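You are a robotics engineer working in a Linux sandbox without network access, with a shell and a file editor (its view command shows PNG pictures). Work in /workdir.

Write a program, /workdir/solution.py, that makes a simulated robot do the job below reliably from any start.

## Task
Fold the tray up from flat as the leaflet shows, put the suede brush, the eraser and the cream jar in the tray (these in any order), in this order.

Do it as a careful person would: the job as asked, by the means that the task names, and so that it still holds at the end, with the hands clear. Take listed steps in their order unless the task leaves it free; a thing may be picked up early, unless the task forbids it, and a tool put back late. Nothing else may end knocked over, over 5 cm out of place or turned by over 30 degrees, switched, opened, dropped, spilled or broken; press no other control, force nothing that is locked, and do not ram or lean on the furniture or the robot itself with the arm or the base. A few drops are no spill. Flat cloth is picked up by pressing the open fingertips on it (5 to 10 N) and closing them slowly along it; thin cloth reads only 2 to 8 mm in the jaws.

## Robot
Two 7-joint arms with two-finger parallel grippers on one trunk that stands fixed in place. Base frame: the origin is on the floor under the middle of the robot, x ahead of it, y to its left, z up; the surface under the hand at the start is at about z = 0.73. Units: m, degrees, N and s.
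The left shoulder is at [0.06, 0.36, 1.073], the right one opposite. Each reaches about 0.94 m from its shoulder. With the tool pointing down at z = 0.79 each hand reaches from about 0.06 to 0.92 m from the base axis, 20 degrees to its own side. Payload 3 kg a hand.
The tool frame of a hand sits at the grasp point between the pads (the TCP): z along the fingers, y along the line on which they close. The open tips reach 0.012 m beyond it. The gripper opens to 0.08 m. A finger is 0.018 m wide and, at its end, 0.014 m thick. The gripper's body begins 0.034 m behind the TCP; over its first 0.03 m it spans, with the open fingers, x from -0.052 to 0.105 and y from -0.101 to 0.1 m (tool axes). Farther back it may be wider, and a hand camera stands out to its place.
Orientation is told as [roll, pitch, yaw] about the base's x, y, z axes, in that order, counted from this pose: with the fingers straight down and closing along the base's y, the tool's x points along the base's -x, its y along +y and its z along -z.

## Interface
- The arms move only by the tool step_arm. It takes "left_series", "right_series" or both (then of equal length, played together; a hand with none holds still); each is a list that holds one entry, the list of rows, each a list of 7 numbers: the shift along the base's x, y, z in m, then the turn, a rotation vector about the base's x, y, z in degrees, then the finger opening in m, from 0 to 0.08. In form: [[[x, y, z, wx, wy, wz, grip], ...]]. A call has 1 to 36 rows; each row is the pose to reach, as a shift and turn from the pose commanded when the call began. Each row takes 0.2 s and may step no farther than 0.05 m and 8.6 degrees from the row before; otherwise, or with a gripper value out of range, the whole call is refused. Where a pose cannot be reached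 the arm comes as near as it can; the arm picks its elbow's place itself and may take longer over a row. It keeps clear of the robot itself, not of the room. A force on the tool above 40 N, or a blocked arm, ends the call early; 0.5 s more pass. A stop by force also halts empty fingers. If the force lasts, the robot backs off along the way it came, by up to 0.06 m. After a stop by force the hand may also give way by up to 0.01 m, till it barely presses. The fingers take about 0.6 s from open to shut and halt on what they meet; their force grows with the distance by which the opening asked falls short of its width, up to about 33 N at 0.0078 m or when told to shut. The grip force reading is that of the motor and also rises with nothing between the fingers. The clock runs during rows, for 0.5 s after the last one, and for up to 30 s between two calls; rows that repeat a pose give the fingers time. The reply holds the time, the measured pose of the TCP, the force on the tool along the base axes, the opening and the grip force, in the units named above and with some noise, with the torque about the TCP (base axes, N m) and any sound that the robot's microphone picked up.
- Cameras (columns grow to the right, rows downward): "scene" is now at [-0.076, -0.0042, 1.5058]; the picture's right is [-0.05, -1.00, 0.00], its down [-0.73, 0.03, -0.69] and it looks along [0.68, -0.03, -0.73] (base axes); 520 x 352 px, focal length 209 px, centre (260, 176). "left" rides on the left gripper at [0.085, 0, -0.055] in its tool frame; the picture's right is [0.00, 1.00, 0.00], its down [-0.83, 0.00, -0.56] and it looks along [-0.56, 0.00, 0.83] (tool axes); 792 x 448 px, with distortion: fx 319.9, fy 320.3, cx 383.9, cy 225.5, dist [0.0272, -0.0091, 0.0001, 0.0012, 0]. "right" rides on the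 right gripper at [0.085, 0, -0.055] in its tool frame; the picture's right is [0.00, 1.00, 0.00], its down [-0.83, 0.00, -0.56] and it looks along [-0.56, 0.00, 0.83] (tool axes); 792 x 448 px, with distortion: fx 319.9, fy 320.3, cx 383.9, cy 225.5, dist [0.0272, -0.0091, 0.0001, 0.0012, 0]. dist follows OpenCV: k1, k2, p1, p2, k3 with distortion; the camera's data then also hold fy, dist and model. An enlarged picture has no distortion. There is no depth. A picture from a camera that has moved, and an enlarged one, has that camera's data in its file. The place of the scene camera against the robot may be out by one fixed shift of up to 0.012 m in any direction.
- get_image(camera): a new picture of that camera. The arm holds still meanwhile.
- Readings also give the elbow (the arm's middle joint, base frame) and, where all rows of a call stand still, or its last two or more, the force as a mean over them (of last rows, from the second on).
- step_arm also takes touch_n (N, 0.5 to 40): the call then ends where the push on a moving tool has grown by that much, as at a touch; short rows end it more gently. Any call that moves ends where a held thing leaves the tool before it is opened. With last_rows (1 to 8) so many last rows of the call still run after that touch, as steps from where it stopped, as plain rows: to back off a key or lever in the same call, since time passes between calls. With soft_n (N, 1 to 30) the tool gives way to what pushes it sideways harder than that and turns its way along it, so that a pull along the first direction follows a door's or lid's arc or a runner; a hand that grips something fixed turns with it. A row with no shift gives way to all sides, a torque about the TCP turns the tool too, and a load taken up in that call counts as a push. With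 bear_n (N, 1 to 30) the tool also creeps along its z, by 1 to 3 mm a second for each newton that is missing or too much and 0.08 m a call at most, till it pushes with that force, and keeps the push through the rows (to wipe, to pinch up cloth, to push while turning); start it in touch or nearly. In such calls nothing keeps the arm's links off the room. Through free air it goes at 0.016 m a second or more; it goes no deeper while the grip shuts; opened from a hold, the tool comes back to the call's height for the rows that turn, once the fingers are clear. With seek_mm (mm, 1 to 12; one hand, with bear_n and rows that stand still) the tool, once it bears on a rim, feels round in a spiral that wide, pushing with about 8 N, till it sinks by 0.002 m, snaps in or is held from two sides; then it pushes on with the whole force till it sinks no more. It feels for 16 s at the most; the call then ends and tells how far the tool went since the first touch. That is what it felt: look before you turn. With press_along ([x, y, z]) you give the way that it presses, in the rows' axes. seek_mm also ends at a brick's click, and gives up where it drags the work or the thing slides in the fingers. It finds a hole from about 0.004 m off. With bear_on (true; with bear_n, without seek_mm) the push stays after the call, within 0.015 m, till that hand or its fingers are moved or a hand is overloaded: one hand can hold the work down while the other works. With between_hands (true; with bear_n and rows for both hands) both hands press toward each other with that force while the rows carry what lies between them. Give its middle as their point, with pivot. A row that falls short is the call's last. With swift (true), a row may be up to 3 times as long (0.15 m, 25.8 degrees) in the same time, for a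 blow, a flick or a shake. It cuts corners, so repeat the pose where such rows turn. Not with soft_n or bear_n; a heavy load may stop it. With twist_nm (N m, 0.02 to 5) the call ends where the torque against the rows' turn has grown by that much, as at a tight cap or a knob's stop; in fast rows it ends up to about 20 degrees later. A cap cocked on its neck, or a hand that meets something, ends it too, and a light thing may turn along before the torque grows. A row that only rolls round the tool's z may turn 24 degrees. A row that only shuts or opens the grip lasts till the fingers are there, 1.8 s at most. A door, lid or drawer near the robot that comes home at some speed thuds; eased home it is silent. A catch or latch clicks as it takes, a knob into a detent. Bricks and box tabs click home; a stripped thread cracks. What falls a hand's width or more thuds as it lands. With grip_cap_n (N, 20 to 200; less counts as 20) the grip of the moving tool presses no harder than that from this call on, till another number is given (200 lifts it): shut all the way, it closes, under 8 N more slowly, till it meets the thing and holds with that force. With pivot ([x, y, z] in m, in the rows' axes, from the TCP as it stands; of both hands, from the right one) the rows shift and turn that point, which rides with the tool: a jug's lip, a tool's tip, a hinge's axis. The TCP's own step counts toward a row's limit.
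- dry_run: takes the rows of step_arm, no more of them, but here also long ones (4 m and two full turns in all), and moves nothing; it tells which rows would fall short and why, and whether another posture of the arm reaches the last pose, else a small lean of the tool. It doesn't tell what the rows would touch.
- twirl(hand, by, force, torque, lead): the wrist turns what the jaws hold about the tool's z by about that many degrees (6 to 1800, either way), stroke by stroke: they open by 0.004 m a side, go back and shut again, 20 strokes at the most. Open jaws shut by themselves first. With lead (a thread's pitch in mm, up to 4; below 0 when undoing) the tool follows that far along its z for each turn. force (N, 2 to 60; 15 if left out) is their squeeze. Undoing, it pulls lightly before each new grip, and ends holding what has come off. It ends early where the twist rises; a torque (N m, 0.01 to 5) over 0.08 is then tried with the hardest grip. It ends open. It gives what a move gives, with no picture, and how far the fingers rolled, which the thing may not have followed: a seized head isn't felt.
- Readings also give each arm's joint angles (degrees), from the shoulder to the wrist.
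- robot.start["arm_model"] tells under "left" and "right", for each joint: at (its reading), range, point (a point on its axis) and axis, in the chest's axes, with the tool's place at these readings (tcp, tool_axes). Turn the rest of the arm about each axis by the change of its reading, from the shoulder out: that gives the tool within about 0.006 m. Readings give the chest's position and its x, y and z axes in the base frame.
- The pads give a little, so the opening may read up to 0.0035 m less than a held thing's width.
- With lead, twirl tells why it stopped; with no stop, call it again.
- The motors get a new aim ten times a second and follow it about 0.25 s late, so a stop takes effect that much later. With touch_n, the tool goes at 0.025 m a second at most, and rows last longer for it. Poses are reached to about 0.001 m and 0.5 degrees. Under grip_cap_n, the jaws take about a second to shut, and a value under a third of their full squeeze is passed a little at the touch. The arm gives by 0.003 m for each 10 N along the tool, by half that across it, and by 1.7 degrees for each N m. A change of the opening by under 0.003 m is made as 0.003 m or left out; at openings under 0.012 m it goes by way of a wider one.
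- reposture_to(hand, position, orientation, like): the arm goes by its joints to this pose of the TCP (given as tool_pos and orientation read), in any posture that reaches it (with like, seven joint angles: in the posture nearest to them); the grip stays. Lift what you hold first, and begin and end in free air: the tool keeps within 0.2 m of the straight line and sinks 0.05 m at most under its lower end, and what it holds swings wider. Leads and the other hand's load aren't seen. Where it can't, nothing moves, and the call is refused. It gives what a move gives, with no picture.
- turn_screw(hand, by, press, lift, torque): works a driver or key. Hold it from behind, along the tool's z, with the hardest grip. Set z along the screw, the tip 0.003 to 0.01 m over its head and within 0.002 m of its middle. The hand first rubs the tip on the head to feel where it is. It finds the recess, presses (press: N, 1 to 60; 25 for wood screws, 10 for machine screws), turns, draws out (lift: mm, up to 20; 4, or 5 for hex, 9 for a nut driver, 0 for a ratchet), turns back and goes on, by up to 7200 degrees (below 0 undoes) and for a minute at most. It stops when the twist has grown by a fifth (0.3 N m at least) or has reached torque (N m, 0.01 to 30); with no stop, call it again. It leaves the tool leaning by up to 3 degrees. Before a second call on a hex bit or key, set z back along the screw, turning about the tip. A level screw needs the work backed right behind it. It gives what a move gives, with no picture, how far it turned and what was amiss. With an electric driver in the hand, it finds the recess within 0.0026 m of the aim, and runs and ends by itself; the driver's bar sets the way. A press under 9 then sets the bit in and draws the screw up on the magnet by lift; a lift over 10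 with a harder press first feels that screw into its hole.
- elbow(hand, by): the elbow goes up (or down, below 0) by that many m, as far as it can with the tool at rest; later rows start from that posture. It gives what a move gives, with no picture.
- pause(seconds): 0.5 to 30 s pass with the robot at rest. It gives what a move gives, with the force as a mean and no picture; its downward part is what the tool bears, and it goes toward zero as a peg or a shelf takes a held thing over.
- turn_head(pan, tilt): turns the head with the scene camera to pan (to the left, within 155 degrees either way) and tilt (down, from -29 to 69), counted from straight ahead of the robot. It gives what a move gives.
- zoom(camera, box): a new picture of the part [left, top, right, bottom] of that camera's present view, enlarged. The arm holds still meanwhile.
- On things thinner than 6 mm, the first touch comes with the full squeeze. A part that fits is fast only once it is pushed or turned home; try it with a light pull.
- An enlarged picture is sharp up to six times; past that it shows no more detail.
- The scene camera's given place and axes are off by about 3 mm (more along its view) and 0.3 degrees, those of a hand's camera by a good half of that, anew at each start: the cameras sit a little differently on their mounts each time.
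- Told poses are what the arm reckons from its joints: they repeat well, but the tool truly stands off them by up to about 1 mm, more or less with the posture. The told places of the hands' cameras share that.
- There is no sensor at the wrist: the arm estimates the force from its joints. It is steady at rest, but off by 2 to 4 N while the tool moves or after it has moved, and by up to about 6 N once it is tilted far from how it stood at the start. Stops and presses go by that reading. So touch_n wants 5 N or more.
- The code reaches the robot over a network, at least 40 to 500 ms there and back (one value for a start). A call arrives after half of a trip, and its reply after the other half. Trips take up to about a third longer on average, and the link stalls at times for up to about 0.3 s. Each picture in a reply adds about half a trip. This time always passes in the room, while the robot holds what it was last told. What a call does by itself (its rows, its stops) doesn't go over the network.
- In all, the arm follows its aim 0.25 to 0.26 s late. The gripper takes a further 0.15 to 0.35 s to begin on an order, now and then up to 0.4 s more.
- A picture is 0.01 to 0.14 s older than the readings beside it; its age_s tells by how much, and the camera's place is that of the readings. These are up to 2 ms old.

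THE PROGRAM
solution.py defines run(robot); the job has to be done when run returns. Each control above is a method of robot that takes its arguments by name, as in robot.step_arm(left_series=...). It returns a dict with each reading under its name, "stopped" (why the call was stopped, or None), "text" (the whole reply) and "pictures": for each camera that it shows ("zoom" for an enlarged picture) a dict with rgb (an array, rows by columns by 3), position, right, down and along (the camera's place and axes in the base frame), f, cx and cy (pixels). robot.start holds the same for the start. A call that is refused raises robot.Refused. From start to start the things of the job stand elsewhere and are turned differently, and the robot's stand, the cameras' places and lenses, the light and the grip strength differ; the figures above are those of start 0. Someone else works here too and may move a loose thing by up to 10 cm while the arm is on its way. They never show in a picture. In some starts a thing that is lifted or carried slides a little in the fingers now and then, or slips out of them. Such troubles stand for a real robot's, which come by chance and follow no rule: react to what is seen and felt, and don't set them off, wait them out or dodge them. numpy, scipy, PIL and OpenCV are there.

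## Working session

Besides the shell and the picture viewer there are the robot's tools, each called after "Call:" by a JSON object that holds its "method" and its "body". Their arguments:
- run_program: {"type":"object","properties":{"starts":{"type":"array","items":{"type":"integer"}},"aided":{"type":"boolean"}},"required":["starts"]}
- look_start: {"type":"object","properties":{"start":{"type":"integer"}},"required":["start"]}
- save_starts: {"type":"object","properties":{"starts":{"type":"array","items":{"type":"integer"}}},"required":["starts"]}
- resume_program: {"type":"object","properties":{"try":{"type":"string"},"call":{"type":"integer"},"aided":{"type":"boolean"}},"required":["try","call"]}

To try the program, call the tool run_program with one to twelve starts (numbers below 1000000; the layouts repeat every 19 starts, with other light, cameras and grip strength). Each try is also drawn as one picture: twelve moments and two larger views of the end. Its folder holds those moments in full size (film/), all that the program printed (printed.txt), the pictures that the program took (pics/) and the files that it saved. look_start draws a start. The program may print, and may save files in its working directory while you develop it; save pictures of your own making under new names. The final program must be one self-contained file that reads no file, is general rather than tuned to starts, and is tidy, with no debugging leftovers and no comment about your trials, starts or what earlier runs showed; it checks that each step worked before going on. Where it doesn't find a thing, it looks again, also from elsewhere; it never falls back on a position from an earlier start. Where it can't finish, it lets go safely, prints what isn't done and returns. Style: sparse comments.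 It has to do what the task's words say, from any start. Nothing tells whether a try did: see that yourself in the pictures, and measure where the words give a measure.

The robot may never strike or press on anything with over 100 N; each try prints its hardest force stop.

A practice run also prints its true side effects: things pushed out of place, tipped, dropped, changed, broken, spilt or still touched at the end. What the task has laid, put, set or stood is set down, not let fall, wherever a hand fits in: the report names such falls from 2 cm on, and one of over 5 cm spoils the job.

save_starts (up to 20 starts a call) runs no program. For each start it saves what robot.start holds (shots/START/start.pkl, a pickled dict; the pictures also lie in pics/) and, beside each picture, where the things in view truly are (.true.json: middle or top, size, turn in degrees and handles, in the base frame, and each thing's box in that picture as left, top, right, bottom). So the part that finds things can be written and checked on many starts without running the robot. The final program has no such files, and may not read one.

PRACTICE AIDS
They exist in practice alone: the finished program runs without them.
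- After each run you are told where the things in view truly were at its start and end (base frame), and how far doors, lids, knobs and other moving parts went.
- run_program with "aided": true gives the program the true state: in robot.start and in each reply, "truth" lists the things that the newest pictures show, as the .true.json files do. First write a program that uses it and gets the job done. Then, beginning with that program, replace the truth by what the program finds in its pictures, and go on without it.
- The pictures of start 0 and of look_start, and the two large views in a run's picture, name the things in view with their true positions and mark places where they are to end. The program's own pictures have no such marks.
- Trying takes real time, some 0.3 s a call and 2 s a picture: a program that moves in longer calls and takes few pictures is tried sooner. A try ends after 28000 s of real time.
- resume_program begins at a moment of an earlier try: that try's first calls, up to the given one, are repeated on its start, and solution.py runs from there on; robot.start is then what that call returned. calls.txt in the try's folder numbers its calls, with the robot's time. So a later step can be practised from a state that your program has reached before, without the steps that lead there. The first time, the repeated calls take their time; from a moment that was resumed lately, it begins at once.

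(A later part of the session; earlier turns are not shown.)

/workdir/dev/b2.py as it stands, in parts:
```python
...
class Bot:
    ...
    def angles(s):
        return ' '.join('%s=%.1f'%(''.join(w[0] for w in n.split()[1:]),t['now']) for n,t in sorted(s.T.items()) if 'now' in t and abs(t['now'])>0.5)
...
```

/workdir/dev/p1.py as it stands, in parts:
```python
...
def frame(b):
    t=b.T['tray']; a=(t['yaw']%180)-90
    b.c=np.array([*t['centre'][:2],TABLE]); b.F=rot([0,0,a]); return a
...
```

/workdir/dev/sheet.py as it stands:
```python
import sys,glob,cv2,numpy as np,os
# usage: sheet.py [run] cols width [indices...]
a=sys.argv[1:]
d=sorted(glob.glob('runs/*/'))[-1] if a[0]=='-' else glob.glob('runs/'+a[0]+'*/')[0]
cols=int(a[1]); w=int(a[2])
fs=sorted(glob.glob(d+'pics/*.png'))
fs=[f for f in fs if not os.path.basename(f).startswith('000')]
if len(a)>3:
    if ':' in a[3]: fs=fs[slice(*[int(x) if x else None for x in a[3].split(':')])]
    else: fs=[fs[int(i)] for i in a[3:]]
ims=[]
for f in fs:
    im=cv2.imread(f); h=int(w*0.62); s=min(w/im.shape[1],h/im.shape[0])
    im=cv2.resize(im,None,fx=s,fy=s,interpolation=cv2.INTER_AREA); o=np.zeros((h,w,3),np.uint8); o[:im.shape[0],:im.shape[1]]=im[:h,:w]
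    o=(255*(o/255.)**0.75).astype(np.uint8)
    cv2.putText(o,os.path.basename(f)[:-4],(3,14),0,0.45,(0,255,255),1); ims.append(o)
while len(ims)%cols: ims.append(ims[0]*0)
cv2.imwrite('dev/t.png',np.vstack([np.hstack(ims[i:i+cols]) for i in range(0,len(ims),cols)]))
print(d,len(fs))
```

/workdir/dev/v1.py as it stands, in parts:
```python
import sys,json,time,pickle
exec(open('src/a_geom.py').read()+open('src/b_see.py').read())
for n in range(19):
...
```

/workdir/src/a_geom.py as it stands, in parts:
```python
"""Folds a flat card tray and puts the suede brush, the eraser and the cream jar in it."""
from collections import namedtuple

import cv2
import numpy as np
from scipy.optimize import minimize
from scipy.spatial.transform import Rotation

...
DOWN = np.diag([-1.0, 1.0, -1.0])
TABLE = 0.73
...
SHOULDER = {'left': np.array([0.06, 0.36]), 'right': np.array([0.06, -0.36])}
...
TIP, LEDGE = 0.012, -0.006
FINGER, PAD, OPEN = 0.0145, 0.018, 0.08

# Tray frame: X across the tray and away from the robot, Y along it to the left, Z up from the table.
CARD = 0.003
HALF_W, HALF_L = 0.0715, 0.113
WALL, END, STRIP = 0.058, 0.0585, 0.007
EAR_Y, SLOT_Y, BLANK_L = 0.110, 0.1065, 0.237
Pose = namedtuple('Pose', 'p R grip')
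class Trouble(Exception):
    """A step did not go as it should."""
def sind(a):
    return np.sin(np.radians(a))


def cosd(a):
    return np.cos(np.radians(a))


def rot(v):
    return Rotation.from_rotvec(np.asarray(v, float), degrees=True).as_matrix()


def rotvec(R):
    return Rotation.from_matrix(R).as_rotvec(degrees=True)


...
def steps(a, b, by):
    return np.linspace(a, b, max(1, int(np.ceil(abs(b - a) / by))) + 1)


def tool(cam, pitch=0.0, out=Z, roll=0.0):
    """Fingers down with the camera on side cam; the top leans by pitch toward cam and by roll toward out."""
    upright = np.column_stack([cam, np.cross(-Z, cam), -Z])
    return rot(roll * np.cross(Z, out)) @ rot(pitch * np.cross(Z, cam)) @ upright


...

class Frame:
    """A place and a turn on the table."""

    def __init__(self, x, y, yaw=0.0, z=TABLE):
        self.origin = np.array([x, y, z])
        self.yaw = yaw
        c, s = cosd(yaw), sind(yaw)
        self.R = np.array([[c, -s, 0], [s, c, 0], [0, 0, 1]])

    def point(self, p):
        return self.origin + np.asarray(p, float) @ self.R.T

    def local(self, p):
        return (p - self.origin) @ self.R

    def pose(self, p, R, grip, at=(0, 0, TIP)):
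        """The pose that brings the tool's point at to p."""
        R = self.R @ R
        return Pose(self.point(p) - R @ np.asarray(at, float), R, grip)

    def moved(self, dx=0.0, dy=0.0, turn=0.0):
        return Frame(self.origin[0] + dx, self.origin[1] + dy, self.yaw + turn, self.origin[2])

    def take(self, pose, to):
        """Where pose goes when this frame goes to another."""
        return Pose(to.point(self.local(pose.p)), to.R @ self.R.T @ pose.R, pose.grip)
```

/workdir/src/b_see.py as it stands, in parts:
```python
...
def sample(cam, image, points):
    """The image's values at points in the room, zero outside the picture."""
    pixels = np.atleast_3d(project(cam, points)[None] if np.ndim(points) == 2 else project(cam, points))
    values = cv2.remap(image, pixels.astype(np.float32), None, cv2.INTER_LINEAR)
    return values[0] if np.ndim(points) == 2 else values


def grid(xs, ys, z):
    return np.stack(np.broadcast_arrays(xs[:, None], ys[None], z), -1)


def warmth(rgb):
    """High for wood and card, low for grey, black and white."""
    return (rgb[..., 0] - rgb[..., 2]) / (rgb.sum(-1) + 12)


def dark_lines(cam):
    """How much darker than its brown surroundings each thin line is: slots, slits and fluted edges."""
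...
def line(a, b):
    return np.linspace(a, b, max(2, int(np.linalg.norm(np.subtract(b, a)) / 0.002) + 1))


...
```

View /workdir/start0/pics/000_scene.png

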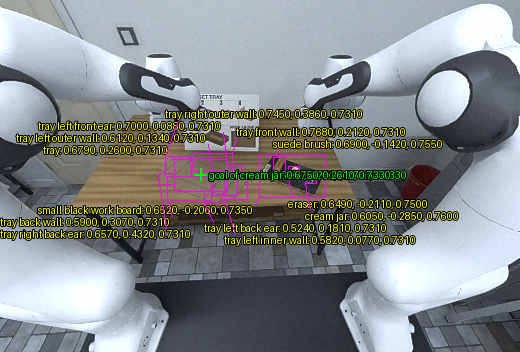

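```bash
cd /workdir && python3 dev/lay.py
```

```text
0 E 0.398 tray [0.679, 0.26] -28.0 board left [ 0.66 -0.03] near [ 0.5  -0.29] leaf [0. 0.] items [[0.69, -0.142], [0.649, -0.211], [0.605, -0.285]]
1 E 0.364 tray [0.545, 0.108] 20.0 board left [ 0.52 -0.19] near [ 0.42 -0.33] leaf [ 0.73 -0.11] items [[0.53, -0.305], [0.596, -0.35], [0.668, -0.399]]
2 E 0.400 tray [0.627, 0.017] 25.0 board left [ 0.61 -0.21] near [ 0.54 -0.36] leaf [0.83 0.31] items [[0.782, -0.371], [0.708, -0.34], [0.628, -0.306]]
3 E 0.322 tray [0.501, 0.121] 11.0 board left [ 0.74 -0.08] near [ 0.45 -0.13] leaf [0.68 0.39] items [[0.686, -0.174], [0.608, -0.189], [0.522, -0.206]]
4 E 0.318 tray [0.501, 0.215] -12.0 board left [ 0.46 -0.13] near [ 0.41 -0.29] leaf [0.65 0.33] items [[0.506, -0.241], [0.581, -0.268], [0.663, -0.298]]
5 E 0.368 tray [0.503, 0.199] -3.0 board left [ 0.62 -0.04] near [ 0.46 -0.1 ] leaf [0.74 0.32] items [[0.565, -0.139], [0.591, -0.215], [0.619, -0.297]]
6 E 0.418 tray [0.562, 0.184] 17.0 board left [ 0.68 -0.1 ] near [ 0.52 -0.13] leaf [0. 0.] items [[0.646, -0.334], [0.629, -0.256], [0.612, -0.17]]
7 E 0.426 tray [0.608, 0.271] 7.0 board left [0.63 0.02] near [ 0.61 -0.28] leaf [0. 0.] items [[0.7, -0.212], [0.705, -0.132], [0.711, -0.045]]
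8 E 0.372 tray [0.545, 0.174] 10.0 board left [ 0.71 -0.06] near [ 0.5  -0.27] leaf [0.7  0.44] items [[0.72, -0.169], [0.664, -0.226], [0.604, -0.289]]
9 E 0.424 tray [0.641, 0.23] 7.0 board left [ 0.59 -0.05] near [ 0.55 -0.21] leaf [0.79 0.05] items [[0.788, -0.181], [0.71, -0.163], [0.626, -0.142]]
10 E 0.376 tray [0.587, 0.214] -11.0 board left [ 0.5  -0.17] near [ 0.48 -0.34] leaf [ 0.73 -0.07] items [[0.711, -0.287], [0.632, -0.275], [0.546, -0.262]]
11 E 0.476 tray [0.686, 0.22] 1.0 board left [ 0.78 -0.05] near [ 0.63 -0.31] leaf [0. 0.] items [[0.738, -0.285], [0.778, -0.215], [0.821, -0.139]]
12 E 0.420 tray [0.606, 0.148] -13.0 board left [0. 0.] near [0. 0.] leaf [0.78 0.06] items [[0.728, -0.128], [0.734, -0.208], [0.741, -0.294]]
13 E 0.366 tray [0.579, 0.316] -8.0 board left [0.53 0.  ] near [ 0.41 -0.12] leaf [0.73 0.06] items [[0.637, -0.214], [0.579, -0.159], [0.516, -0.099]]
14 E 0.422 tray [0.653, 0.08] -18.0 board left [ 0.6 -0.2] near [ 0.54 -0.49] leaf [0. 0.] items [[0.643, -0.435], [0.658, -0.357], [0.675, -0.271]]
15 E 0.470 tray [0.606, 0.078] 11.0 board left [ 0.77 -0.2 ] near [ 0.48 -0.28] leaf [0. 0.] items [[0.721, -0.301], [0.644, -0.323], [0.561, -0.348]]
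16 E 0.310 tray [0.478, 0.228] 22.0 board left [0. 0.] near [0. 0.] leaf [0. 0.] items [[0.558, -0.16], [0.631, -0.193], [0.711, -0.228]]
17 E 0.430 tray [0.691, 0.164] 0.0 board left [0. 0.] near [0. 0.] leaf [0. 0.] items [[0.709, -0.263], [0.781, -0.299], [0.859, -0.337]]
18 E 0.412 tray [0.627, 0.31] -19.0 board left [ 0.63 -0.01] near [ 0.57 -0.17] leaf [0. 0.] items [[0.667, -0.118], [0.741, -0.148], [0.821, -0.181]]
```

View /workdir/dev/t.png

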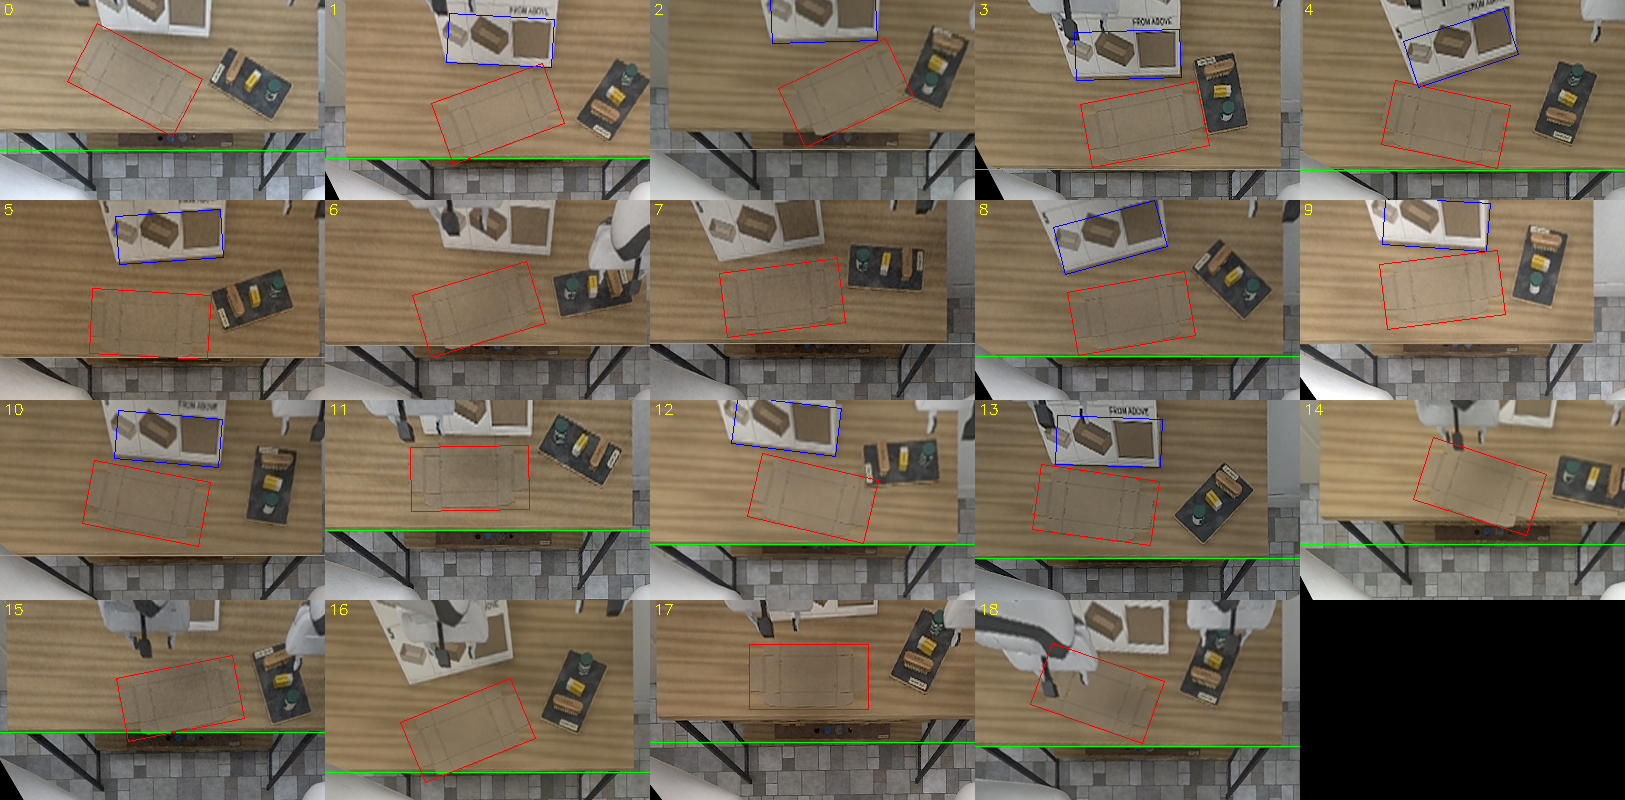

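```bash
cd /workdir && ls runs/029_start5 runs/029_start5/pics | head -60; cat runs/033_start5/printed.txt | tail -5; python3 dev/sheet.py 029 3 520
```

```text
runs/029_start5:
calls.txt
film
film.png
log.txt
pics
printed.txt
solution.py

runs/029_start5/pics:
000_left.json
000_left.png
000_right.json
000_right.png
000_scene.json
000_scene.png
002_left.json
002_left.png
016_left.json
016_left.png
044_left.json
044_left.png
049_right.json
049_right.png
068_right.json
068_right.png
075_right.json
075_right.png
095_right.json
095_right.png
103_left.json
103_left.png
122_left.json
122_left.png
123_scene.json
123_scene.png
125_left.json
125_left.png
147_left.json
147_left.png
151_left.json
151_left.png
runs/029_start5/ 13
```

View /workdir/dev/t.png

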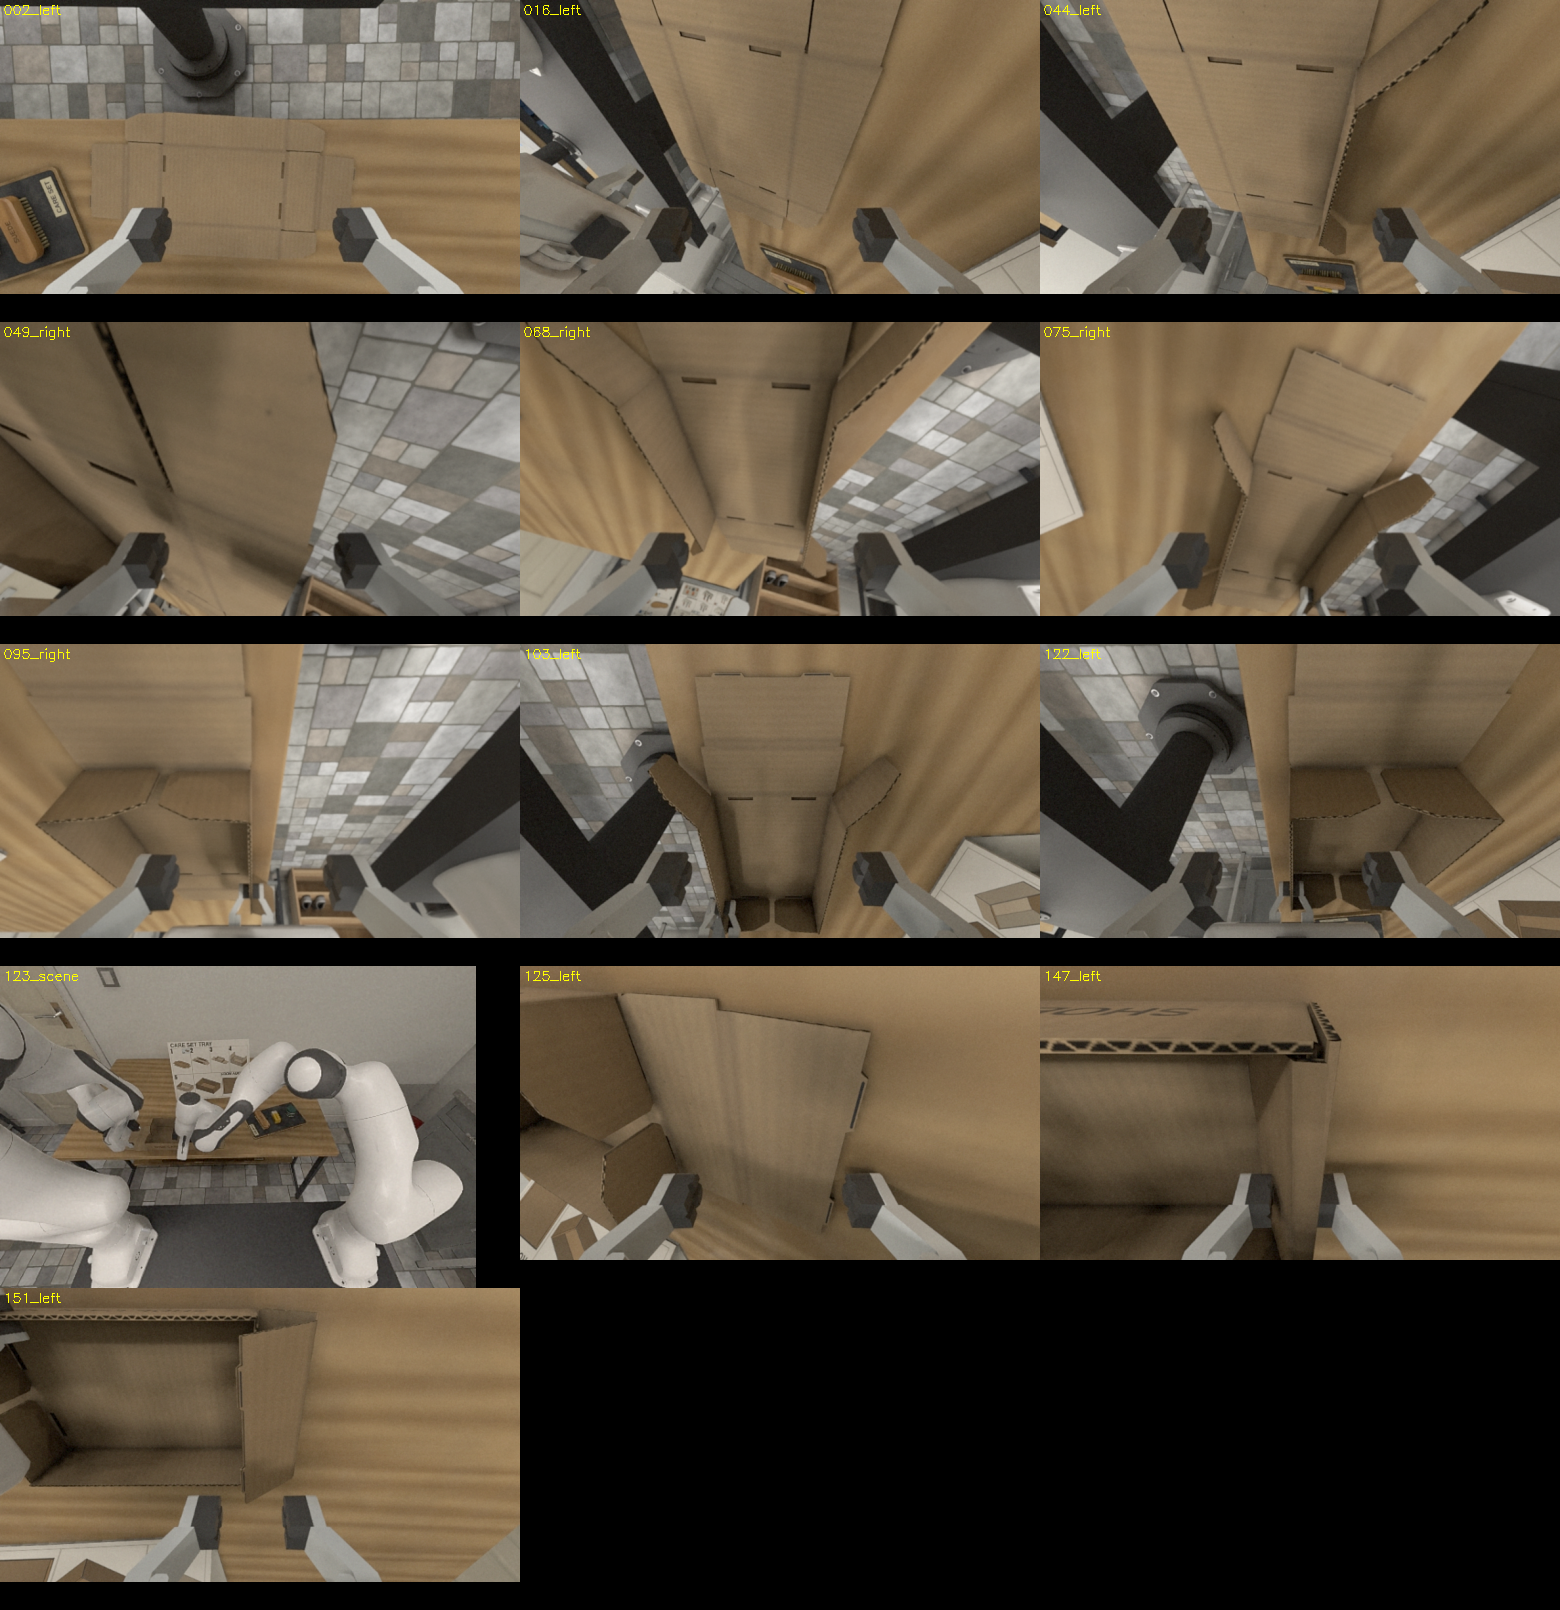

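```bash
cd /workdir && cut -c1-230 runs/029_start5/log.txt | head -60; grep -h "STOP\|REACH\|(left)" runs/*/log.txt | cut -c1-330 | sort | uniq | head -12
```

```text
edge 0.3770000000000001
#6 dragged l[-36  79  48] F[ 0  0 -1] w80 |  | [0.463 0.256 0.733] -91.0 
#10 dragged l[12 24 48] F[-2  1  0] w80 |  | [0.458 0.271 0.733] -90.0 
#14 seesaw r[-120  -51   -3] F[1 0 1] w0 | fw=-0.8 | [0.456 0.271 0.747] -90.0 
#15 hook in l[78 82 26] F[-3  1  0] w80 | fw=-0.8 | [0.456 0.27  0.747] -90.0 
#19 held l[77 82 25] F[-4  1 -4] w80 r[  5 -50  10] F[ 0  0 15] w0 | bw=11.7 fw=-0.8 rbe=3.4 row=4.2 | [0.456 0.27  0.741] -90.0 
#20 th60 l[57 83 46] F[ 2  1 -3] w80 r[  6 -47   9] F[-1  2 15] w0 | bw=47.2 fw=-0.8 row=2.7 | [0.452 0.272 0.738] -89.0 
#21 th90 l[36 85 49] F[4 0 0] w80 r[  7 -48   6] F[-4  0 17] w0 | bw=80.6 fw=-0.8 rbe=-1.5 rfe=-2.1 row=0.9 | [0.449 0.273 0.733] -87.0 
#22 th120 l[14 85 41] F[ 2 -2  3] w80 r[  9 -50   6] F[-4  1 16] w0 | bw=114.0 fw=-0.8 rbe=-1.4 rfe=-2.1 row=0.9 | [0.449 0.273 0.733] -87.0 
#23 th140 l[ 5 85 31] F[ 2 -3  5] w80 r[  9 -50   6] F[-4  2 16] w0 | bw=134.4 fw=-0.8 rbe=-1.4 rfe=-2.1 row=0.9 | [0.449 0.273 0.733] -87.0 
#24 th156 l[ 2 85 25] F[ 1 -2 15] w80 r[  9 -50   6] F[-4  2 16] w0 | bw=142.1 fw=-0.8 lbe=-14.4 rbe=-14.4 rfe=-2.1 row=0.7 | [0.449 0.273 0.733] -87.0 
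#25 more159 l[ 2 85 24] F[ 0 -3 18] w80 | bw=144.0 fw=-0.8 lbe=-20.1 rbe=-20.1 rfe=-2.1 row=0.7 | [0.449 0.273 0.733] -87.0 
#26 more162 l[ 1 85 23] F[ 1 -3 19] w80 | bw=146.1 fw=-0.8 lbe=-26.0 rbe=-26.0 rfe=-2.1 row=0.7 | [0.449 0.273 0.733] -87.0 
#27 more165 l[ 0 85 22] F[ 0 -3 21] w80 | bw=147.5 fw=-0.8 lbe=-29.4 rbe=-29.4 rfe=-2.1 row=0.7 | [0.449 0.273 0.733] -87.0 
#28 more168 l[ 0 85 20] F[-1 -4 23] w80 | bw=150.2 fw=-0.8 lbe=-39.5 rbe=-39.5 rfe=-2.1 row=0.7 | [0.449 0.273 0.733] -87.0 
#29 top l[-2 85 16] F[-2 -2 14] w80 r[  9 -50   6] F[-3  2 16] w0 | bw=158.3 fw=-0.8 lbe=-70.2 rbe=-70.2 rfe=-2.1 row=0.7 | [0.449 0.273 0.733] -87.0 
#31 released l[ 41  86 119] F[-2 -2 -4] w80 r[  9 -50   6] F[-1  2 16] w0 | bw=94.1 fw=-0.8 lbe=-38.6 rbe=-38.6 rfe=-2.1 row=0.7 | [0.449 0.273 0.733] -87.0 
#33 far done | bw=94.0 fw=-0.8 lbe=-38.6 rbe=-38.6 rfe=-1.6 row=0.7 | [0.45  0.271 0.733] -87.0 
#37 held l[ 0 50  5] F[-8 -1 17] w0 r[-105  -82   -5] F[2 2 1] w80 | bw=94.0 fw=-0.8 lbe=-38.6 rbe=-38.6 rfe=-1.6 row=0.7 | [0.45  0.271 0.733] -87.0 
#39 th60 l[ 4 50  8] F[ 0 -1 17] w0 r[-56 -81  46] F[-1  0 -4] w80 | bw=94.0 fw=44.7 lbe=-38.6 low=2.8 rbe=-38.6 rfe=-1.6 row=0.6 | [0.456 0.271 0.739] -85.0 
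#40 th90 l[ 0 50  5] F[ 2 -1 15] w0 r[-34 -85  50] F[-5 -2  3] w80 | bw=93.8 fw=75.6 lbe=-38.6 low=0.6 rbe=-38.6 rfe=-1.5 | [0.463 0.272 0.733] -80.0 
#41 th120 l[-3 51  5] F[ 2 -1 15] w0 r[-12 -84  41] F[-4 -1  4] w80 | bw=93.6 fw=102.3 lbe=-38.5 rbe=-38.5 rfe=-1.3 | [0.469 0.273 0.733] -76.0 
#42 th140 l[-5 51  5] F[ 2 -1 16] w0 r[ -2 -84  32] F[-2  0  5] w80 | bw=93.5 fw=125.5 lbe=-38.5 rbe=-38.4 rfe=-1.2 | [0.473 0.274 0.733] -72.0 
#43 th156 l[-6 52  5] F[ 2  0 16] w0 r[  1 -83  26] F[-8 -3 12] w80 | bw=93.5 fw=142.7 lbe=-38.5 lfe=-16.7 rbe=-38.4 rfe=-16.7 | [0.475 0.275 0.733] -71.0 
#44 more159 r[  1 -82  24] F[-10  -2  14] w80 | bw=93.5 fw=145.7 lbe=-38.5 lfe=-24.6 rbe=-38.4 rfe=-24.6 | [0.476 0.275 0.733] -70.0 
#45 more162 r[  2 -82  23] F[-10  -2  15] w80 | bw=93.5 fw=147.9 lbe=-38.5 lfe=-30.9 rbe=-38.4 rfe=-30.9 | [0.476 0.275 0.733] -70.0 
#46 more165 r[  3 -82  21] F[-9 -1 14] w80 | bw=93.5 fw=151.0 lbe=-38.5 lfe=-43.0 rbe=-38.4 rfe=-43.0 | [0.476 0.275 0.733] -70.0 
#47 top l[-7 53  5] F[ 2  0 16] w0 r[  5 -82  19] F[-5  2  9] w80 | bw=92.9 fw=156.4 lbe=-38.5 lfe=-63.7 rbe=-38.4 rfe=-63.7 | [0.476 0.275 0.733] -70.0 
#49 released l[-7 53  5] F[ 1  0 17] w0 r[-42 -85 118] F[2 2 0] w80 | bw=92.9 fw=92.8 lbe=-38.5 lfe=-34.2 rbe=-38.4 rfe=-34.2 | [0.476 0.275 0.733] -70.0 
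#51 near done | bw=92.9 fw=92.7 lbe=-38.5 lfe=-34.2 rbe=-38.4 rfe=-34.2 | [0.474 0.275 0.733] -70.0 
#54 pinched l[-71  60  36] F[ 0 -2  0] w3 | bw=92.8 fw=90.2 lbe=-38.5 lfe=-34.1 rbe=-38.4 rfe=-34.2 | [0.474 0.275 0.733] -70.0 
#55 carried l[-71  59  37] F[-1 -1  0] w3 | bw=92.8 fw=89.9 lbe=-38.4 lfe=-34.1 rbe=-38.4 rfe=-34.2 | [0.485 0.281 0.733] -90.0 
#62   dwelt r[ 64 -86  34] F[ 1 -1  0] w22 | bw=89.8 fw=90.2 lbe=-38.4 lfe=-34.1 rbe=149.8 rfe=-34.2 | [0.486 0.282 0.733] -90.0 
#64   rel l[-71  60  36] F[-2 -1  9] w3 r[  71 -134   99] F[2 1 0] w70 | bw=89.7 fw=90.3 lbe=-38.4 lfe=-34.1 rbe=88.2 rfe=-34.2 | [0.485 0.281 0.733] -90.0 
#69   dwelt r[-62 -86  34] F[2 0 1] w22 | bw=89.7 fw=90.0 lbe=-38.4 lfe=-34.1 rbe=88.1 rfe=152.4 | [0.486 0.282 0.733] -89.0 
#71   rel l[-72  60  36] F[-1  0  7] w3 r[ -71 -134   98] F[0 1 1] w70 | bw=89.7 fw=89.9 lbe=-38.4 lfe=-34.1 rbe=88.1 rfe=90.4 | [0.486 0.282 0.733] -90.0 
#77 pinched r[-71 -59  37] F[ 2  0 -1] w3 | bw=89.7 fw=90.0 lbe=-38.4 lfe=-34.1 rbe=88.1 rfe=90.3 | [0.486 0.281 0.733] -90.0 
#84   dwelt l[63 86 33] F[-3  1 -2] w22 | bw=89.3 fw=90.1 lbe=151.2 lfe=-34.1 rbe=88.1 rfe=90.3 | [0.487 0.282 0.733] -90.0 
#86   rel l[ 70 133  98] F[-2 -1 -3] w70 r[-71 -59  37] F[1 1 8] w3 | bw=88.4 fw=90.1 lbe=88.8 lfe=-34.1 rbe=88.1 rfe=90.3 | [0.487 0.282 0.733] -90.0 
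#91   dwelt l[-63  86  33] F[ 1  0 -1] w22 | bw=88.4 fw=89.8 lbe=88.7 lfe=153.2 rbe=88.1 rfe=90.3 | [0.488 0.281 0.733] -90.0 
#93   rel l[-71 133  98] F[-1 -1 -1] w70 r[-71 -59  37] F[1 0 9] w3 | bw=88.4 fw=89.9 lbe=88.7 lfe=91.0 rbe=88.1 rfe=90.3 | [0.487 0.281 0.733] -90.0 
#94 ears done | bw=88.4 fw=89.9 lbe=88.7 lfe=91.0 rbe=88.1 rfe=90.3 | [0.487 0.281 0.733] -90.0 
#98 tilted r[-72 -64  42] F[1 2 3] w3 | bw=88.4 fw=90.1 lbe=88.7 lfe=91.0 rbe=88.1 rfe=90.2 row=6.2 | [0.486 0.28  0.745] -90.0 
#101 hooked l[  0 187  22] F[-2 -2 -2] w70 r[-72 -58  36] F[ 0 -3  7] w3 | bw=88.4 fw=90.4 lbe=88.7 lfe=91.0 liw=3.3 low=8.4 lwt=4.0 rbe=88.0 rfe=90.2 row=0.9 | [0.487 0.282 0.733] -90.0 
#102 curl65 l[  0 150  82] F[-2 -1 -3] w70 | bw=88.4 fw=90.9 lbe=88.7 lfe=91.0 liw=7.0 low=40.9 lwt=8.0 rbe=88.0 rfe=90.2 row=0.9 | [0.487 0.281 0.734] -90.0 
#103 curl110 l[  0 104 113] F[ 0 -1  0] w63 | bw=88.4 fw=90.9 lbe=88.7 lfe=91.0 liw=5.9 low=74.5 lwt=6.8 rbe=88.0 rfe=90.2 row=0.9 | [0.487 0.281 0.734] -90.0 
#104 curl150 l[ 0 67 96] F[-3  1  3] w35 | bw=88.4 fw=90.0 lbe=90.1 lfe=91.0 liw=13.4 low=90.5 lwt=32.9 rbe=88.0 rfe=90.2 row=0.9 | [0.487 0.281 0.733] -90.0 
#105 curl165 l[ 0 58 83] F[-2  2  2] w24 | bw=88.4 fw=90.0 lbe=90.1 lfe=91.0 liw=12.4 low=90.5 lwt=54.8 rbe=88.0 rfe=90.2 row=0.9 | [0.487 0.281 0.733] -90.0 
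#108 curled l[  0 127 139] F[-1 -1 -1] w70 | bw=88.4 fw=90.0 lbe=88.8 lfe=91.0 liw=1.5 low=50.5 lwt=29.9 rbe=88.0 rfe=90.2 row=0.9 | [0.487 0.281 0.733] -90.0 
#109 behind l[  1 206  80] F[-2  0  2] w65 | bw=88.4 fw=90.0 lbe=88.8 lfe=91.0 liw=7.8 low=34.0 lwt=50.3 rbe=88.0 rfe=90.2 row=0.9 | [0.487 0.281 0.733] -90.0 
#110 roll150 l[  1 139  67] F[-2 -1  0] w65 | bw=88.4 fw=90.0 lbe=88.8 lfe=91.0 liw=10.0 low=55.2 lwt=84.4 rbe=88.0 rfe=90.2 row=0.9 | [0.487 0.281 0.733] -90.0 
#111 roll180 l[  0 107  57] F[-1 -2  2] w44 | bw=88.4 fw=90.0 lbe=88.8 lfe=91.0 liw=7.9 low=76.6 lwt=89.3 rbe=88.0 rfe=90.2 row=0.9 | [0.487 0.282 0.733] -90.0 
#112 roll210 l[  0 101  48] F[-1  1  2] w32 | bw=88.4 fw=90.0 lbe=90.0 lfe=90.8 liw=9.4 low=90.4 lwt=99.2 rbe=88.0 rfe=90.2 row=0.9 | [0.487 0.282 0.733] -90.0 
#113 roll240 l[  1 103  38] F[-2  2  6] w25 | bw=88.4 fw=90.1 lbe=90.0 lfe=90.1 liw=40.8 low=90.4 lwt=99.9 rbe=88.0 rfe=90.2 row=0.9 | [0.487 0.281 0.733] -90.0 
#114 roll270 l[  1 107  34] F[-6 -6 17] w18 | bw=88.4 fw=90.0 lbe=89.6 lfe=89.6 liw=60.5 low=89.7 lwt=98.6 rbe=88.0 rfe=90.2 row=0.9 | [0.487 0.281 0.733] -90.0 
#115 squeezed l[  1 107  34] F[-6 -5 19] w18 | bw=88.4 fw=89.9 lbe=89.6 lfe=89.6 liw=60.7 low=89.6 lwt=98.6 rbe=88.0 rfe=90.2 row=0.9 | [0.487 0.281 0.733] -90.0 
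#117 open l[  1 107  34] F[-3 -1  0] w21 | bw=88.4 fw=90.0 lbe=89.5 lfe=89.6 liw=59.4 low=88.9 lwt=96.8 rbe=88.0 rfe=90.2 row=0.8 | [0.487 0.282 0.733] -90.0 
#119 end done l[ -1 109 138] F[-1  1 -2] w30 | bw=88.4 fw=90.0 lbe=88.8 lfe=89.4 liw=33.8 low=51.9 lwt=58.0 rbe=88.0 rfe=90.2 row=0.6 | [0.487 0.282 0.733] -90.0 
  (left) stopped in row 8 (left hand): the held thing left the tool; the commanded pose is now the measured one
  REACH ['left hand out of reach, approached as far as the arm can: row 5 (row 5: joint 4 at its end (1 is at the shoulder); short by 0.008 m and 0.0 degrees)']
  REACH ['right hand out of reach, approached as far as the arm can: row 1 (row 1: the arm is stretched; short by 0.013 m and 1.0 degrees)']
  REACH ['right hand out of reach, approached as far as the arm can: row 1 (row 1: the arm is stretched; short by 0.014 m and 1.0 degrees)']
  REACH ['right hand out of reach, approached as far as the arm can: row 4 (row 4: the arm is stretched; short by 0.022 m and 2.0 degrees)']
  STOP stopped in row 1 (left hand): the force on the tool passed its limit at 40 N (the readings
  STOP stopped in row 10 (right hand): the force on the tool changed by as much as was asked; the
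  STOP stopped in row 11 (left hand): the force on the tool changed by as much as was asked; the 
  STOP stopped in row 11 (left hand): the held thing left the tool; the commanded pose is now the
  STOP stopped in row 14 (left hand): the force on the tool passed its limit at 40 N (the reading
  STOP stopped in row 2 (left hand): the force on the tool passed its limit at 40 N (the readings
  STOP stopped in row 2 (left hand): the force on the tool passed its limit at 44 N (the readings
```

```bash
cd /workdir && python3 - <<'EOF'
import re
s=open('src/a_geom.py').read()
i=s.index('class Frame:')
s=s[:i]+'''def touch(p, R, grip, at=(0, 0, TIP)):
    """The pose that brings the tool's point at to p."""
    return Pose(np.asarray(p, float) - R @ np.asarray(at, float), R, grip)


def shift(pose, by):
    return pose._replace(p=pose.p + by)


def level(pose, z):
    return shift(pose, (z - pose.p[2]) * Z)


def eye(p, pitch=-15):
    """The pose that has the hand's camera at p; with a pitch of -34 it looks straight down."""
    return touch(p, tool(-X, pitch), OPEN, CAMERA)


class Frame:
    """A place and a turn on the table."""

    def __init__(self, x, y, yaw=0.0):
        self.origin = np.array([x, y, TABLE])
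        self.yaw = yaw
        c, s = cosd(yaw), sind(yaw)
        self.R = np.array([[c, -s, 0], [s, c, 0], [0, 0, 1]])

    def point(self, p):
        return self.origin + np.asarray(p, float) @ self.R.T

    def local(self, p):
        return (p - self.origin) @ self.R

    def place(self, pose):
        return Pose(self.point(pose.p), self.R @ pose.R, pose.grip)

    def relative(self, pose):
        return Pose(self.local(pose.p), self.R.T @ pose.R, pose.grip)

    def moved(self, dx=0.0, dy=0.0, turn=0.0):
        return Frame(self.origin[0] + dx, self.origin[1] + dy, self.yaw + turn)

    def toward(self, other, part):
        """The frame that lies part of the way to other; part may be given for x, y and yaw each."""
        return self.moved(*np.multiply(part, [*(other.origin - self.origin)[:2], other.yaw - self.yaw]))

    def off(self, other):
        """How far apart two frames are, with a turn counted at the radius of the tray's ends."""
        return np.linalg.norm(other.origin - self.origin) + HALF_L * np.radians(abs(other.yaw - self.yaw))
'''
s=s.replace("FINGER, PAD, OPEN = 0.0145, 0.018, 0.08\n","FINGER, PAD, OPEN = 0.0145, 0.018, 0.08\nCAMERA = (0.085, 0, -0.055)\n")
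s=s.replace("from collections import namedtuple\n","import re\nfrom collections import namedtuple\n")
s=s.replace("from scipy.optimize import minimize\n","from scipy import ndimage\nfrom scipy.optimize import minimize\n")
open('src/a_geom.py','w').write(s)
EOF
cat > src/c_room.py <<'EOF'
def disc(size):
    return cv2.getStructuringElement(cv2.MORPH_ELLIPSE, (size, size))


def hand_points(pose):
    """Points on the outside of a hand and its wrist."""
    side = pose.grip / 2 + FINGER
    points = [(x, y, TIP) for x in (-0.009, 0.009) for y in (-side, side)]
    points += [(x, y, z) for x in (-0.03, 0.03) for y in (-0.1, -0.05, 0, 0.05, 0.1) for z in (-0.034, -0.11)]
    points += [(0.105, 0, -0.047), (0.105, 0, -0.09), (-0.052, 0, -0.044)]
    points += [(x, y, z) for x in (-0.05, 0.05) for y in (-0.05, 0.05) for z in (-0.2, -0.3)]
    return pose.p + np.array(points) @ pose.R.T


def wrist(pose):
    return pose.p - 0.21 * pose.R[:, 2]


def stretch(hand, wrists):
    """How far wrist places lie outside the ring in which the arm works easily."""
    r = np.linalg.norm(np.atleast_2d(wrists)[:, :2] - SHOULDER[hand], axis=1)
    return max(0.0, r.max() - 0.74, 0.34 - r.min())


def outline(half_w, y0, y1):
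    return grid(steps(-half_w, half_w, 0.02), steps(y0, y1, 0.02), 0.0).reshape(-1, 3)


class Room:
    """The table's near edge and how high things stand on the table."""
    CELL = 0.004
    XS, YS = np.arange(0.2, 1.1, CELL), np.arange(-0.7, 0.9, CELL)

    def __init__(self, pictures):
        cells = grid(self.XS, self.YS, TABLE)
        views = [sample(cam, cv2.GaussianBlur(cam['rgb'].astype(np.float32), (0, 0), 1), cells) for cam in pictures]
        wood, bright = np.zeros(cells.shape[:2], bool), np.zeros(cells.shape[:2], np.uint8)
        for rgb in views:
            warm = warmth(rgb)
            if np.mean(warm > 0.12) < 0.02:
                continue
            brown = cv2.morphologyEx(np.uint8(warm > 0.55 * np.median(warm[warm > 0.12])), cv2.MORPH_OPEN, disc(5))
            labels, _ = ndimage.label(brown)
            brown = (brown > 0) & (np.bincount(labels.ravel())[labels] * self.CELL ** 2 > 0.02)
            wood |= brown
            bright |= rgb[..., 2] > 1.4 * np.median(rgb[..., 2][warm > 0.12])
        self.edge = self.near_edge(wood)
        blocked = ~wood & (self.edge.local(cells)[..., 0] > 0.02)
        blocked = cv2.morphologyEx(np.uint8(blocked), cv2.MORPH_OPEN, disc(3))
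        paper = cv2.morphologyEx(cv2.morphologyEx(bright, cv2.MORPH_CLOSE, disc(5)) & blocked, cv2.MORPH_OPEN, disc(9))
        behind = np.cumsum(np.maximum.accumulate(paper, 0), 0) * self.CELL
        # The leaflet leans back; anything else is taken to be as high as the things on the board.
        self.leaflet = np.minimum(2 * behind, 0.3) * blocked
        self.height = np.maximum(self.leaflet, 0.055 * blocked)

    def near_edge(self, wood):
        deep = ndimage.binary_opening(wood, np.ones((12, 1)))
        columns = deep.any(0)
        if columns.sum() * self.CELL < 0.5:
            raise Trouble('the table is not in view')
        x, y = self.XS[deep.argmax(0)][columns] - self.CELL / 2, self.YS[columns]
        lines = [(x0, slope) for slope in steps(-0.3, 0.3, 0.01) for x0 in np.unique(np.round(x - slope * y, 3))]
        x0, slope = max(lines, key=lambda v: np.sum(abs(x - v[0] - v[1] * y) < self.CELL))
        on = abs(x - x0 - slope * y) < 1.5 * self.CELL
        if on.sum() * self.CELL < 0.35:
            raise Trouble("the table's edge is not in view")
        slope, x0 = np.polyfit(y[on], x[on], 1)
        return Frame(x0, 0.0, -np.degrees(np.arctan(slope)))

    def crowding(self, height, margin=0.03):
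        """A function that tells how deep points lie in things, or how near they come to them."""
        size = 2 * int(margin / 2 / self.CELL) + 1
        soft = cv2.blur(cv2.dilate(height.astype(np.float32), disc(size)), (size, size))
        hard = cv2.dilate(height.astype(np.float32), disc(3))

        def depth(points):
            i = np.clip((points[:, 0] - self.XS[0]) / self.CELL, 0, len(self.XS) - 1).astype(int)
            j = np.clip((points[:, 1] - self.YS[0]) / self.CELL, 0, len(self.YS) - 1).astype(int)
            z = np.maximum(points[:, 2] - TABLE, 0)
            return max(0.0, (soft[i, j] - z).max()) / 4 + max(0.0, (hard[i, j] - z).max())
        return depth

    def spot(self, now, depths, yaws, shape, poses):
        """The best place for the tray to work on it with the given poses of each hand."""
        depth = self.crowding(self.height)
        points = np.vstack([shape] + [hand_points(pose) for hand in poses for pose in poses[hand]])
        wrists = {hand: np.array([wrist(pose) for pose in poses[hand]]) for hand in poses}

        def cost(frame):
            far = sum(stretch(hand, frame.point(wrists[hand])) ** 2 for hand in wrists)
            return depth(frame.point(points)) + 10 * far + 0.01 * now.off(frame)

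        frames = [Frame(*self.edge.point((x, y, 0))[:2], self.edge.yaw + yaw)
                  for x in depths for y in steps(-0.2, 0.5, 0.02) for yaw in yaws]
        return min(frames, key=cost)

    def way(self, now, goal, shape):
        """The next frame on the least crowded way to goal."""
        depth = self.crowding(self.height, 0.02)

        def cost(via):
            frames = [a.toward(b, t) for a, b in ((now, via), (via, goal)) for t in steps(0.1, 1, 0.1)]
            return sum(depth(frame.point(shape)) for frame in frames)

        vias = [now.toward(goal, (x, y, yaw)).moved(dy=aside)
                for x in (0.5, 1) for y in (0.5, 1) for yaw in (0, 0.5, 1) for aside in (0, 0.04)]
        best = min(vias, key=cost)
        return best if cost(best) < cost(now.toward(goal, 0.5)) - 0.05 else goal


EOF
cat > src/d_arms.py <<'EOF'
def fill(start, way, step, turn):
    """The poses of way with so many between them that no row is longer than step and turn."""
    rows = []
    for pose in way:
        spin = rotvec(pose.R @ start.R.T)
        count = int(np.ceil(max(np.linalg.norm(pose.p - start.p) / step, np.linalg.norm(spin) / turn, 0.5) - 1e-6))
        for t in np.arange(1, count + 1) / count:
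            rows.append(Pose(start.p + t * (pose.p - start.p), rot(t * spin) @ start.R,
                             start.grip + t * (pose.grip - start.grip)))
        start = pose
    return rows


class Arms:
    """Moves the hands through poses in the base frame and keeps what the robot last told."""

    def __init__(self, robot):
        self.robot = robot
        self.reading = robot.start if 'left_tool_pos' in robot.start else robot.pause(seconds=0.5)
        self.aim = {hand: self.pose(hand) for hand in SHOULDER}
        self.clicks = 0

    def pose(self, hand):
        R = Rotation.from_euler('xyz', self.reading[hand + '_orientation'], degrees=True).as_matrix() @ DOWN
        return Pose(np.array(self.reading[hand + '_tool_pos']), R, self.reading[hand + '_gripper_width'])

    def push(self, hand):
        return self.reading[hand + '_wrist_force'][2]

    def picture(self, camera):
        return self.robot.get_image(camera=camera)['pictures'][camera]

    def note(self, reply):
        self.reading = reply
        self.clicks += sum(sounds.count('click') for sounds in re.findall('heard:.*', reply['text']))

    def wait(self, seconds):
        self.note(self.robot.pause(seconds=seconds))

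    def sync(self, hand):
        self.aim[hand] = self.pose(hand)._replace(grip=self.aim[hand].grip)

    def row(self, hand, pose):
        aim = self.aim[hand]
        return [float(v) for v in (*(pose.p - aim.p), *rotvec(pose.R @ aim.R.T), np.clip(pose.grip, 0, OPEN))]

    def move(self, ways, step=0.04, turn=8.0, holding=False, **options):
        while any(ways.values()):
            rows = {hand: fill(self.aim[hand], way, step, turn) for hand, way in ways.items() if way}
            count = min(36, max(map(len, rows.values())))
            sent = {hand: (way + way[-1:] * count)[:count] for hand, way in rows.items()}
            series = {hand + '_series': [[self.row(hand, pose) for pose in way]] for hand, way in sent.items()}
            self.note(self.robot.step_arm(**series, **options))
            stopped, short = self.reading['stopped'], 'out of reach' in self.reading['text']
            if stopped:
                count = min(count, max(1, int((re.findall(r'row (\d+)', stopped) or [count])[0]) - 1))
            for hand, way in sent.items():
                self.aim[hand] = way[count - 1]
                if stopped or short or 'bear_n' in options:
                    self.sync(hand)
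            if stopped and (holding or 'held thing left' not in stopped):
                raise Trouble(stopped)
            if short and any(np.linalg.norm(way[-1].p - self.aim[hand].p) > 0.012 for hand, way in sent.items()):
                raise Trouble('a pose is out of reach')
            ways = {hand: way[count:] for hand, way in rows.items()}

    def grip(self, hand, opening, **options):
        self.move({hand: [self.aim[hand]._replace(grip=opening)] * 2}, **options)

    def press(self, hand, force, **options):
        self.move({hand: [self.aim[hand]] * 5}, bear_n=force, press_along=[0, 0, -1], **options)

    def rise(self, hand, z):
        """Straight up out of any contact; a press has left the commanded pose below the measured one."""
        top = level(self.aim[hand], max(TABLE + z, self.aim[hand].p[2] + 0.03))
        self.move({hand: [shift(self.aim[hand], 0.012 * Z), top, top]})
        self.sync(hand)


EOF
python3 - <<'EOF'
s=open('/workdir/src/b_see.py').read()
s+='''
def best_angle(cam, tray, edge, angles):
    """The angle at which a fluted edge is best seen, or None."""
    lines = cv2.GaussianBlur(dark_lines(cam), (0, 0), 1.0)
    seen = [sample(cam, lines, tray.point(edge(angle))).mean() for angle in angles]
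    return angles[np.argmax(seen)] if max(seen) > 0.12 else None


def ear_top(sx, sy, angle):
    hinge = np.array([sx * HALF_W, sy * EAR_Y, WALL - 0.001])
    along = np.array([-sx * sind(angle), sy * cosd(angle), 0])
    return line(hinge + 0.012 * along, hinge + 0.046 * along)


'''
open('/workdir/src/b_see.py','w').write(s)
EOF
tail -30 src/b_see.py | head -20
```

```text
        return np.vstack([dark, plain, rims]), np.repeat([1, -0.6, rim_weight], [len(dark), len(plain), len(rims)])

    rough = search(cam, lines, *weighted(0.35), near, radius, turn)
    marks, weights = weighted(1.0 if len(closed) == 2 else 0.03)
    smooth = cv2.GaussianBlur(lines, (0, 0), 1.2)

    def shifted(v):
        return rough.moved(v[0] / 1000, v[1] / 1000, v[2] / 2)

    fit = minimize(lambda v: -weights @ sample(cam, smooth, shifted(v).point(marks)), np.zeros(3),
                   method='Nelder-Mead', options={'initial_simplex': np.vstack([np.eye(3) * 2, -np.ones(3)])})
    frame = shifted(fit.x)
    frame = frame.moved(turn=wrap(frame.yaw) - frame.yaw)
    return frame, -fit.fun * 0.002



def best_angle(cam, tray, edge, angles):
    """The angle at which a fluted edge is best seen, or None."""
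    lines = cv2.GaussianBlur(dark_lines(cam), (0, 0), 1.0)
```

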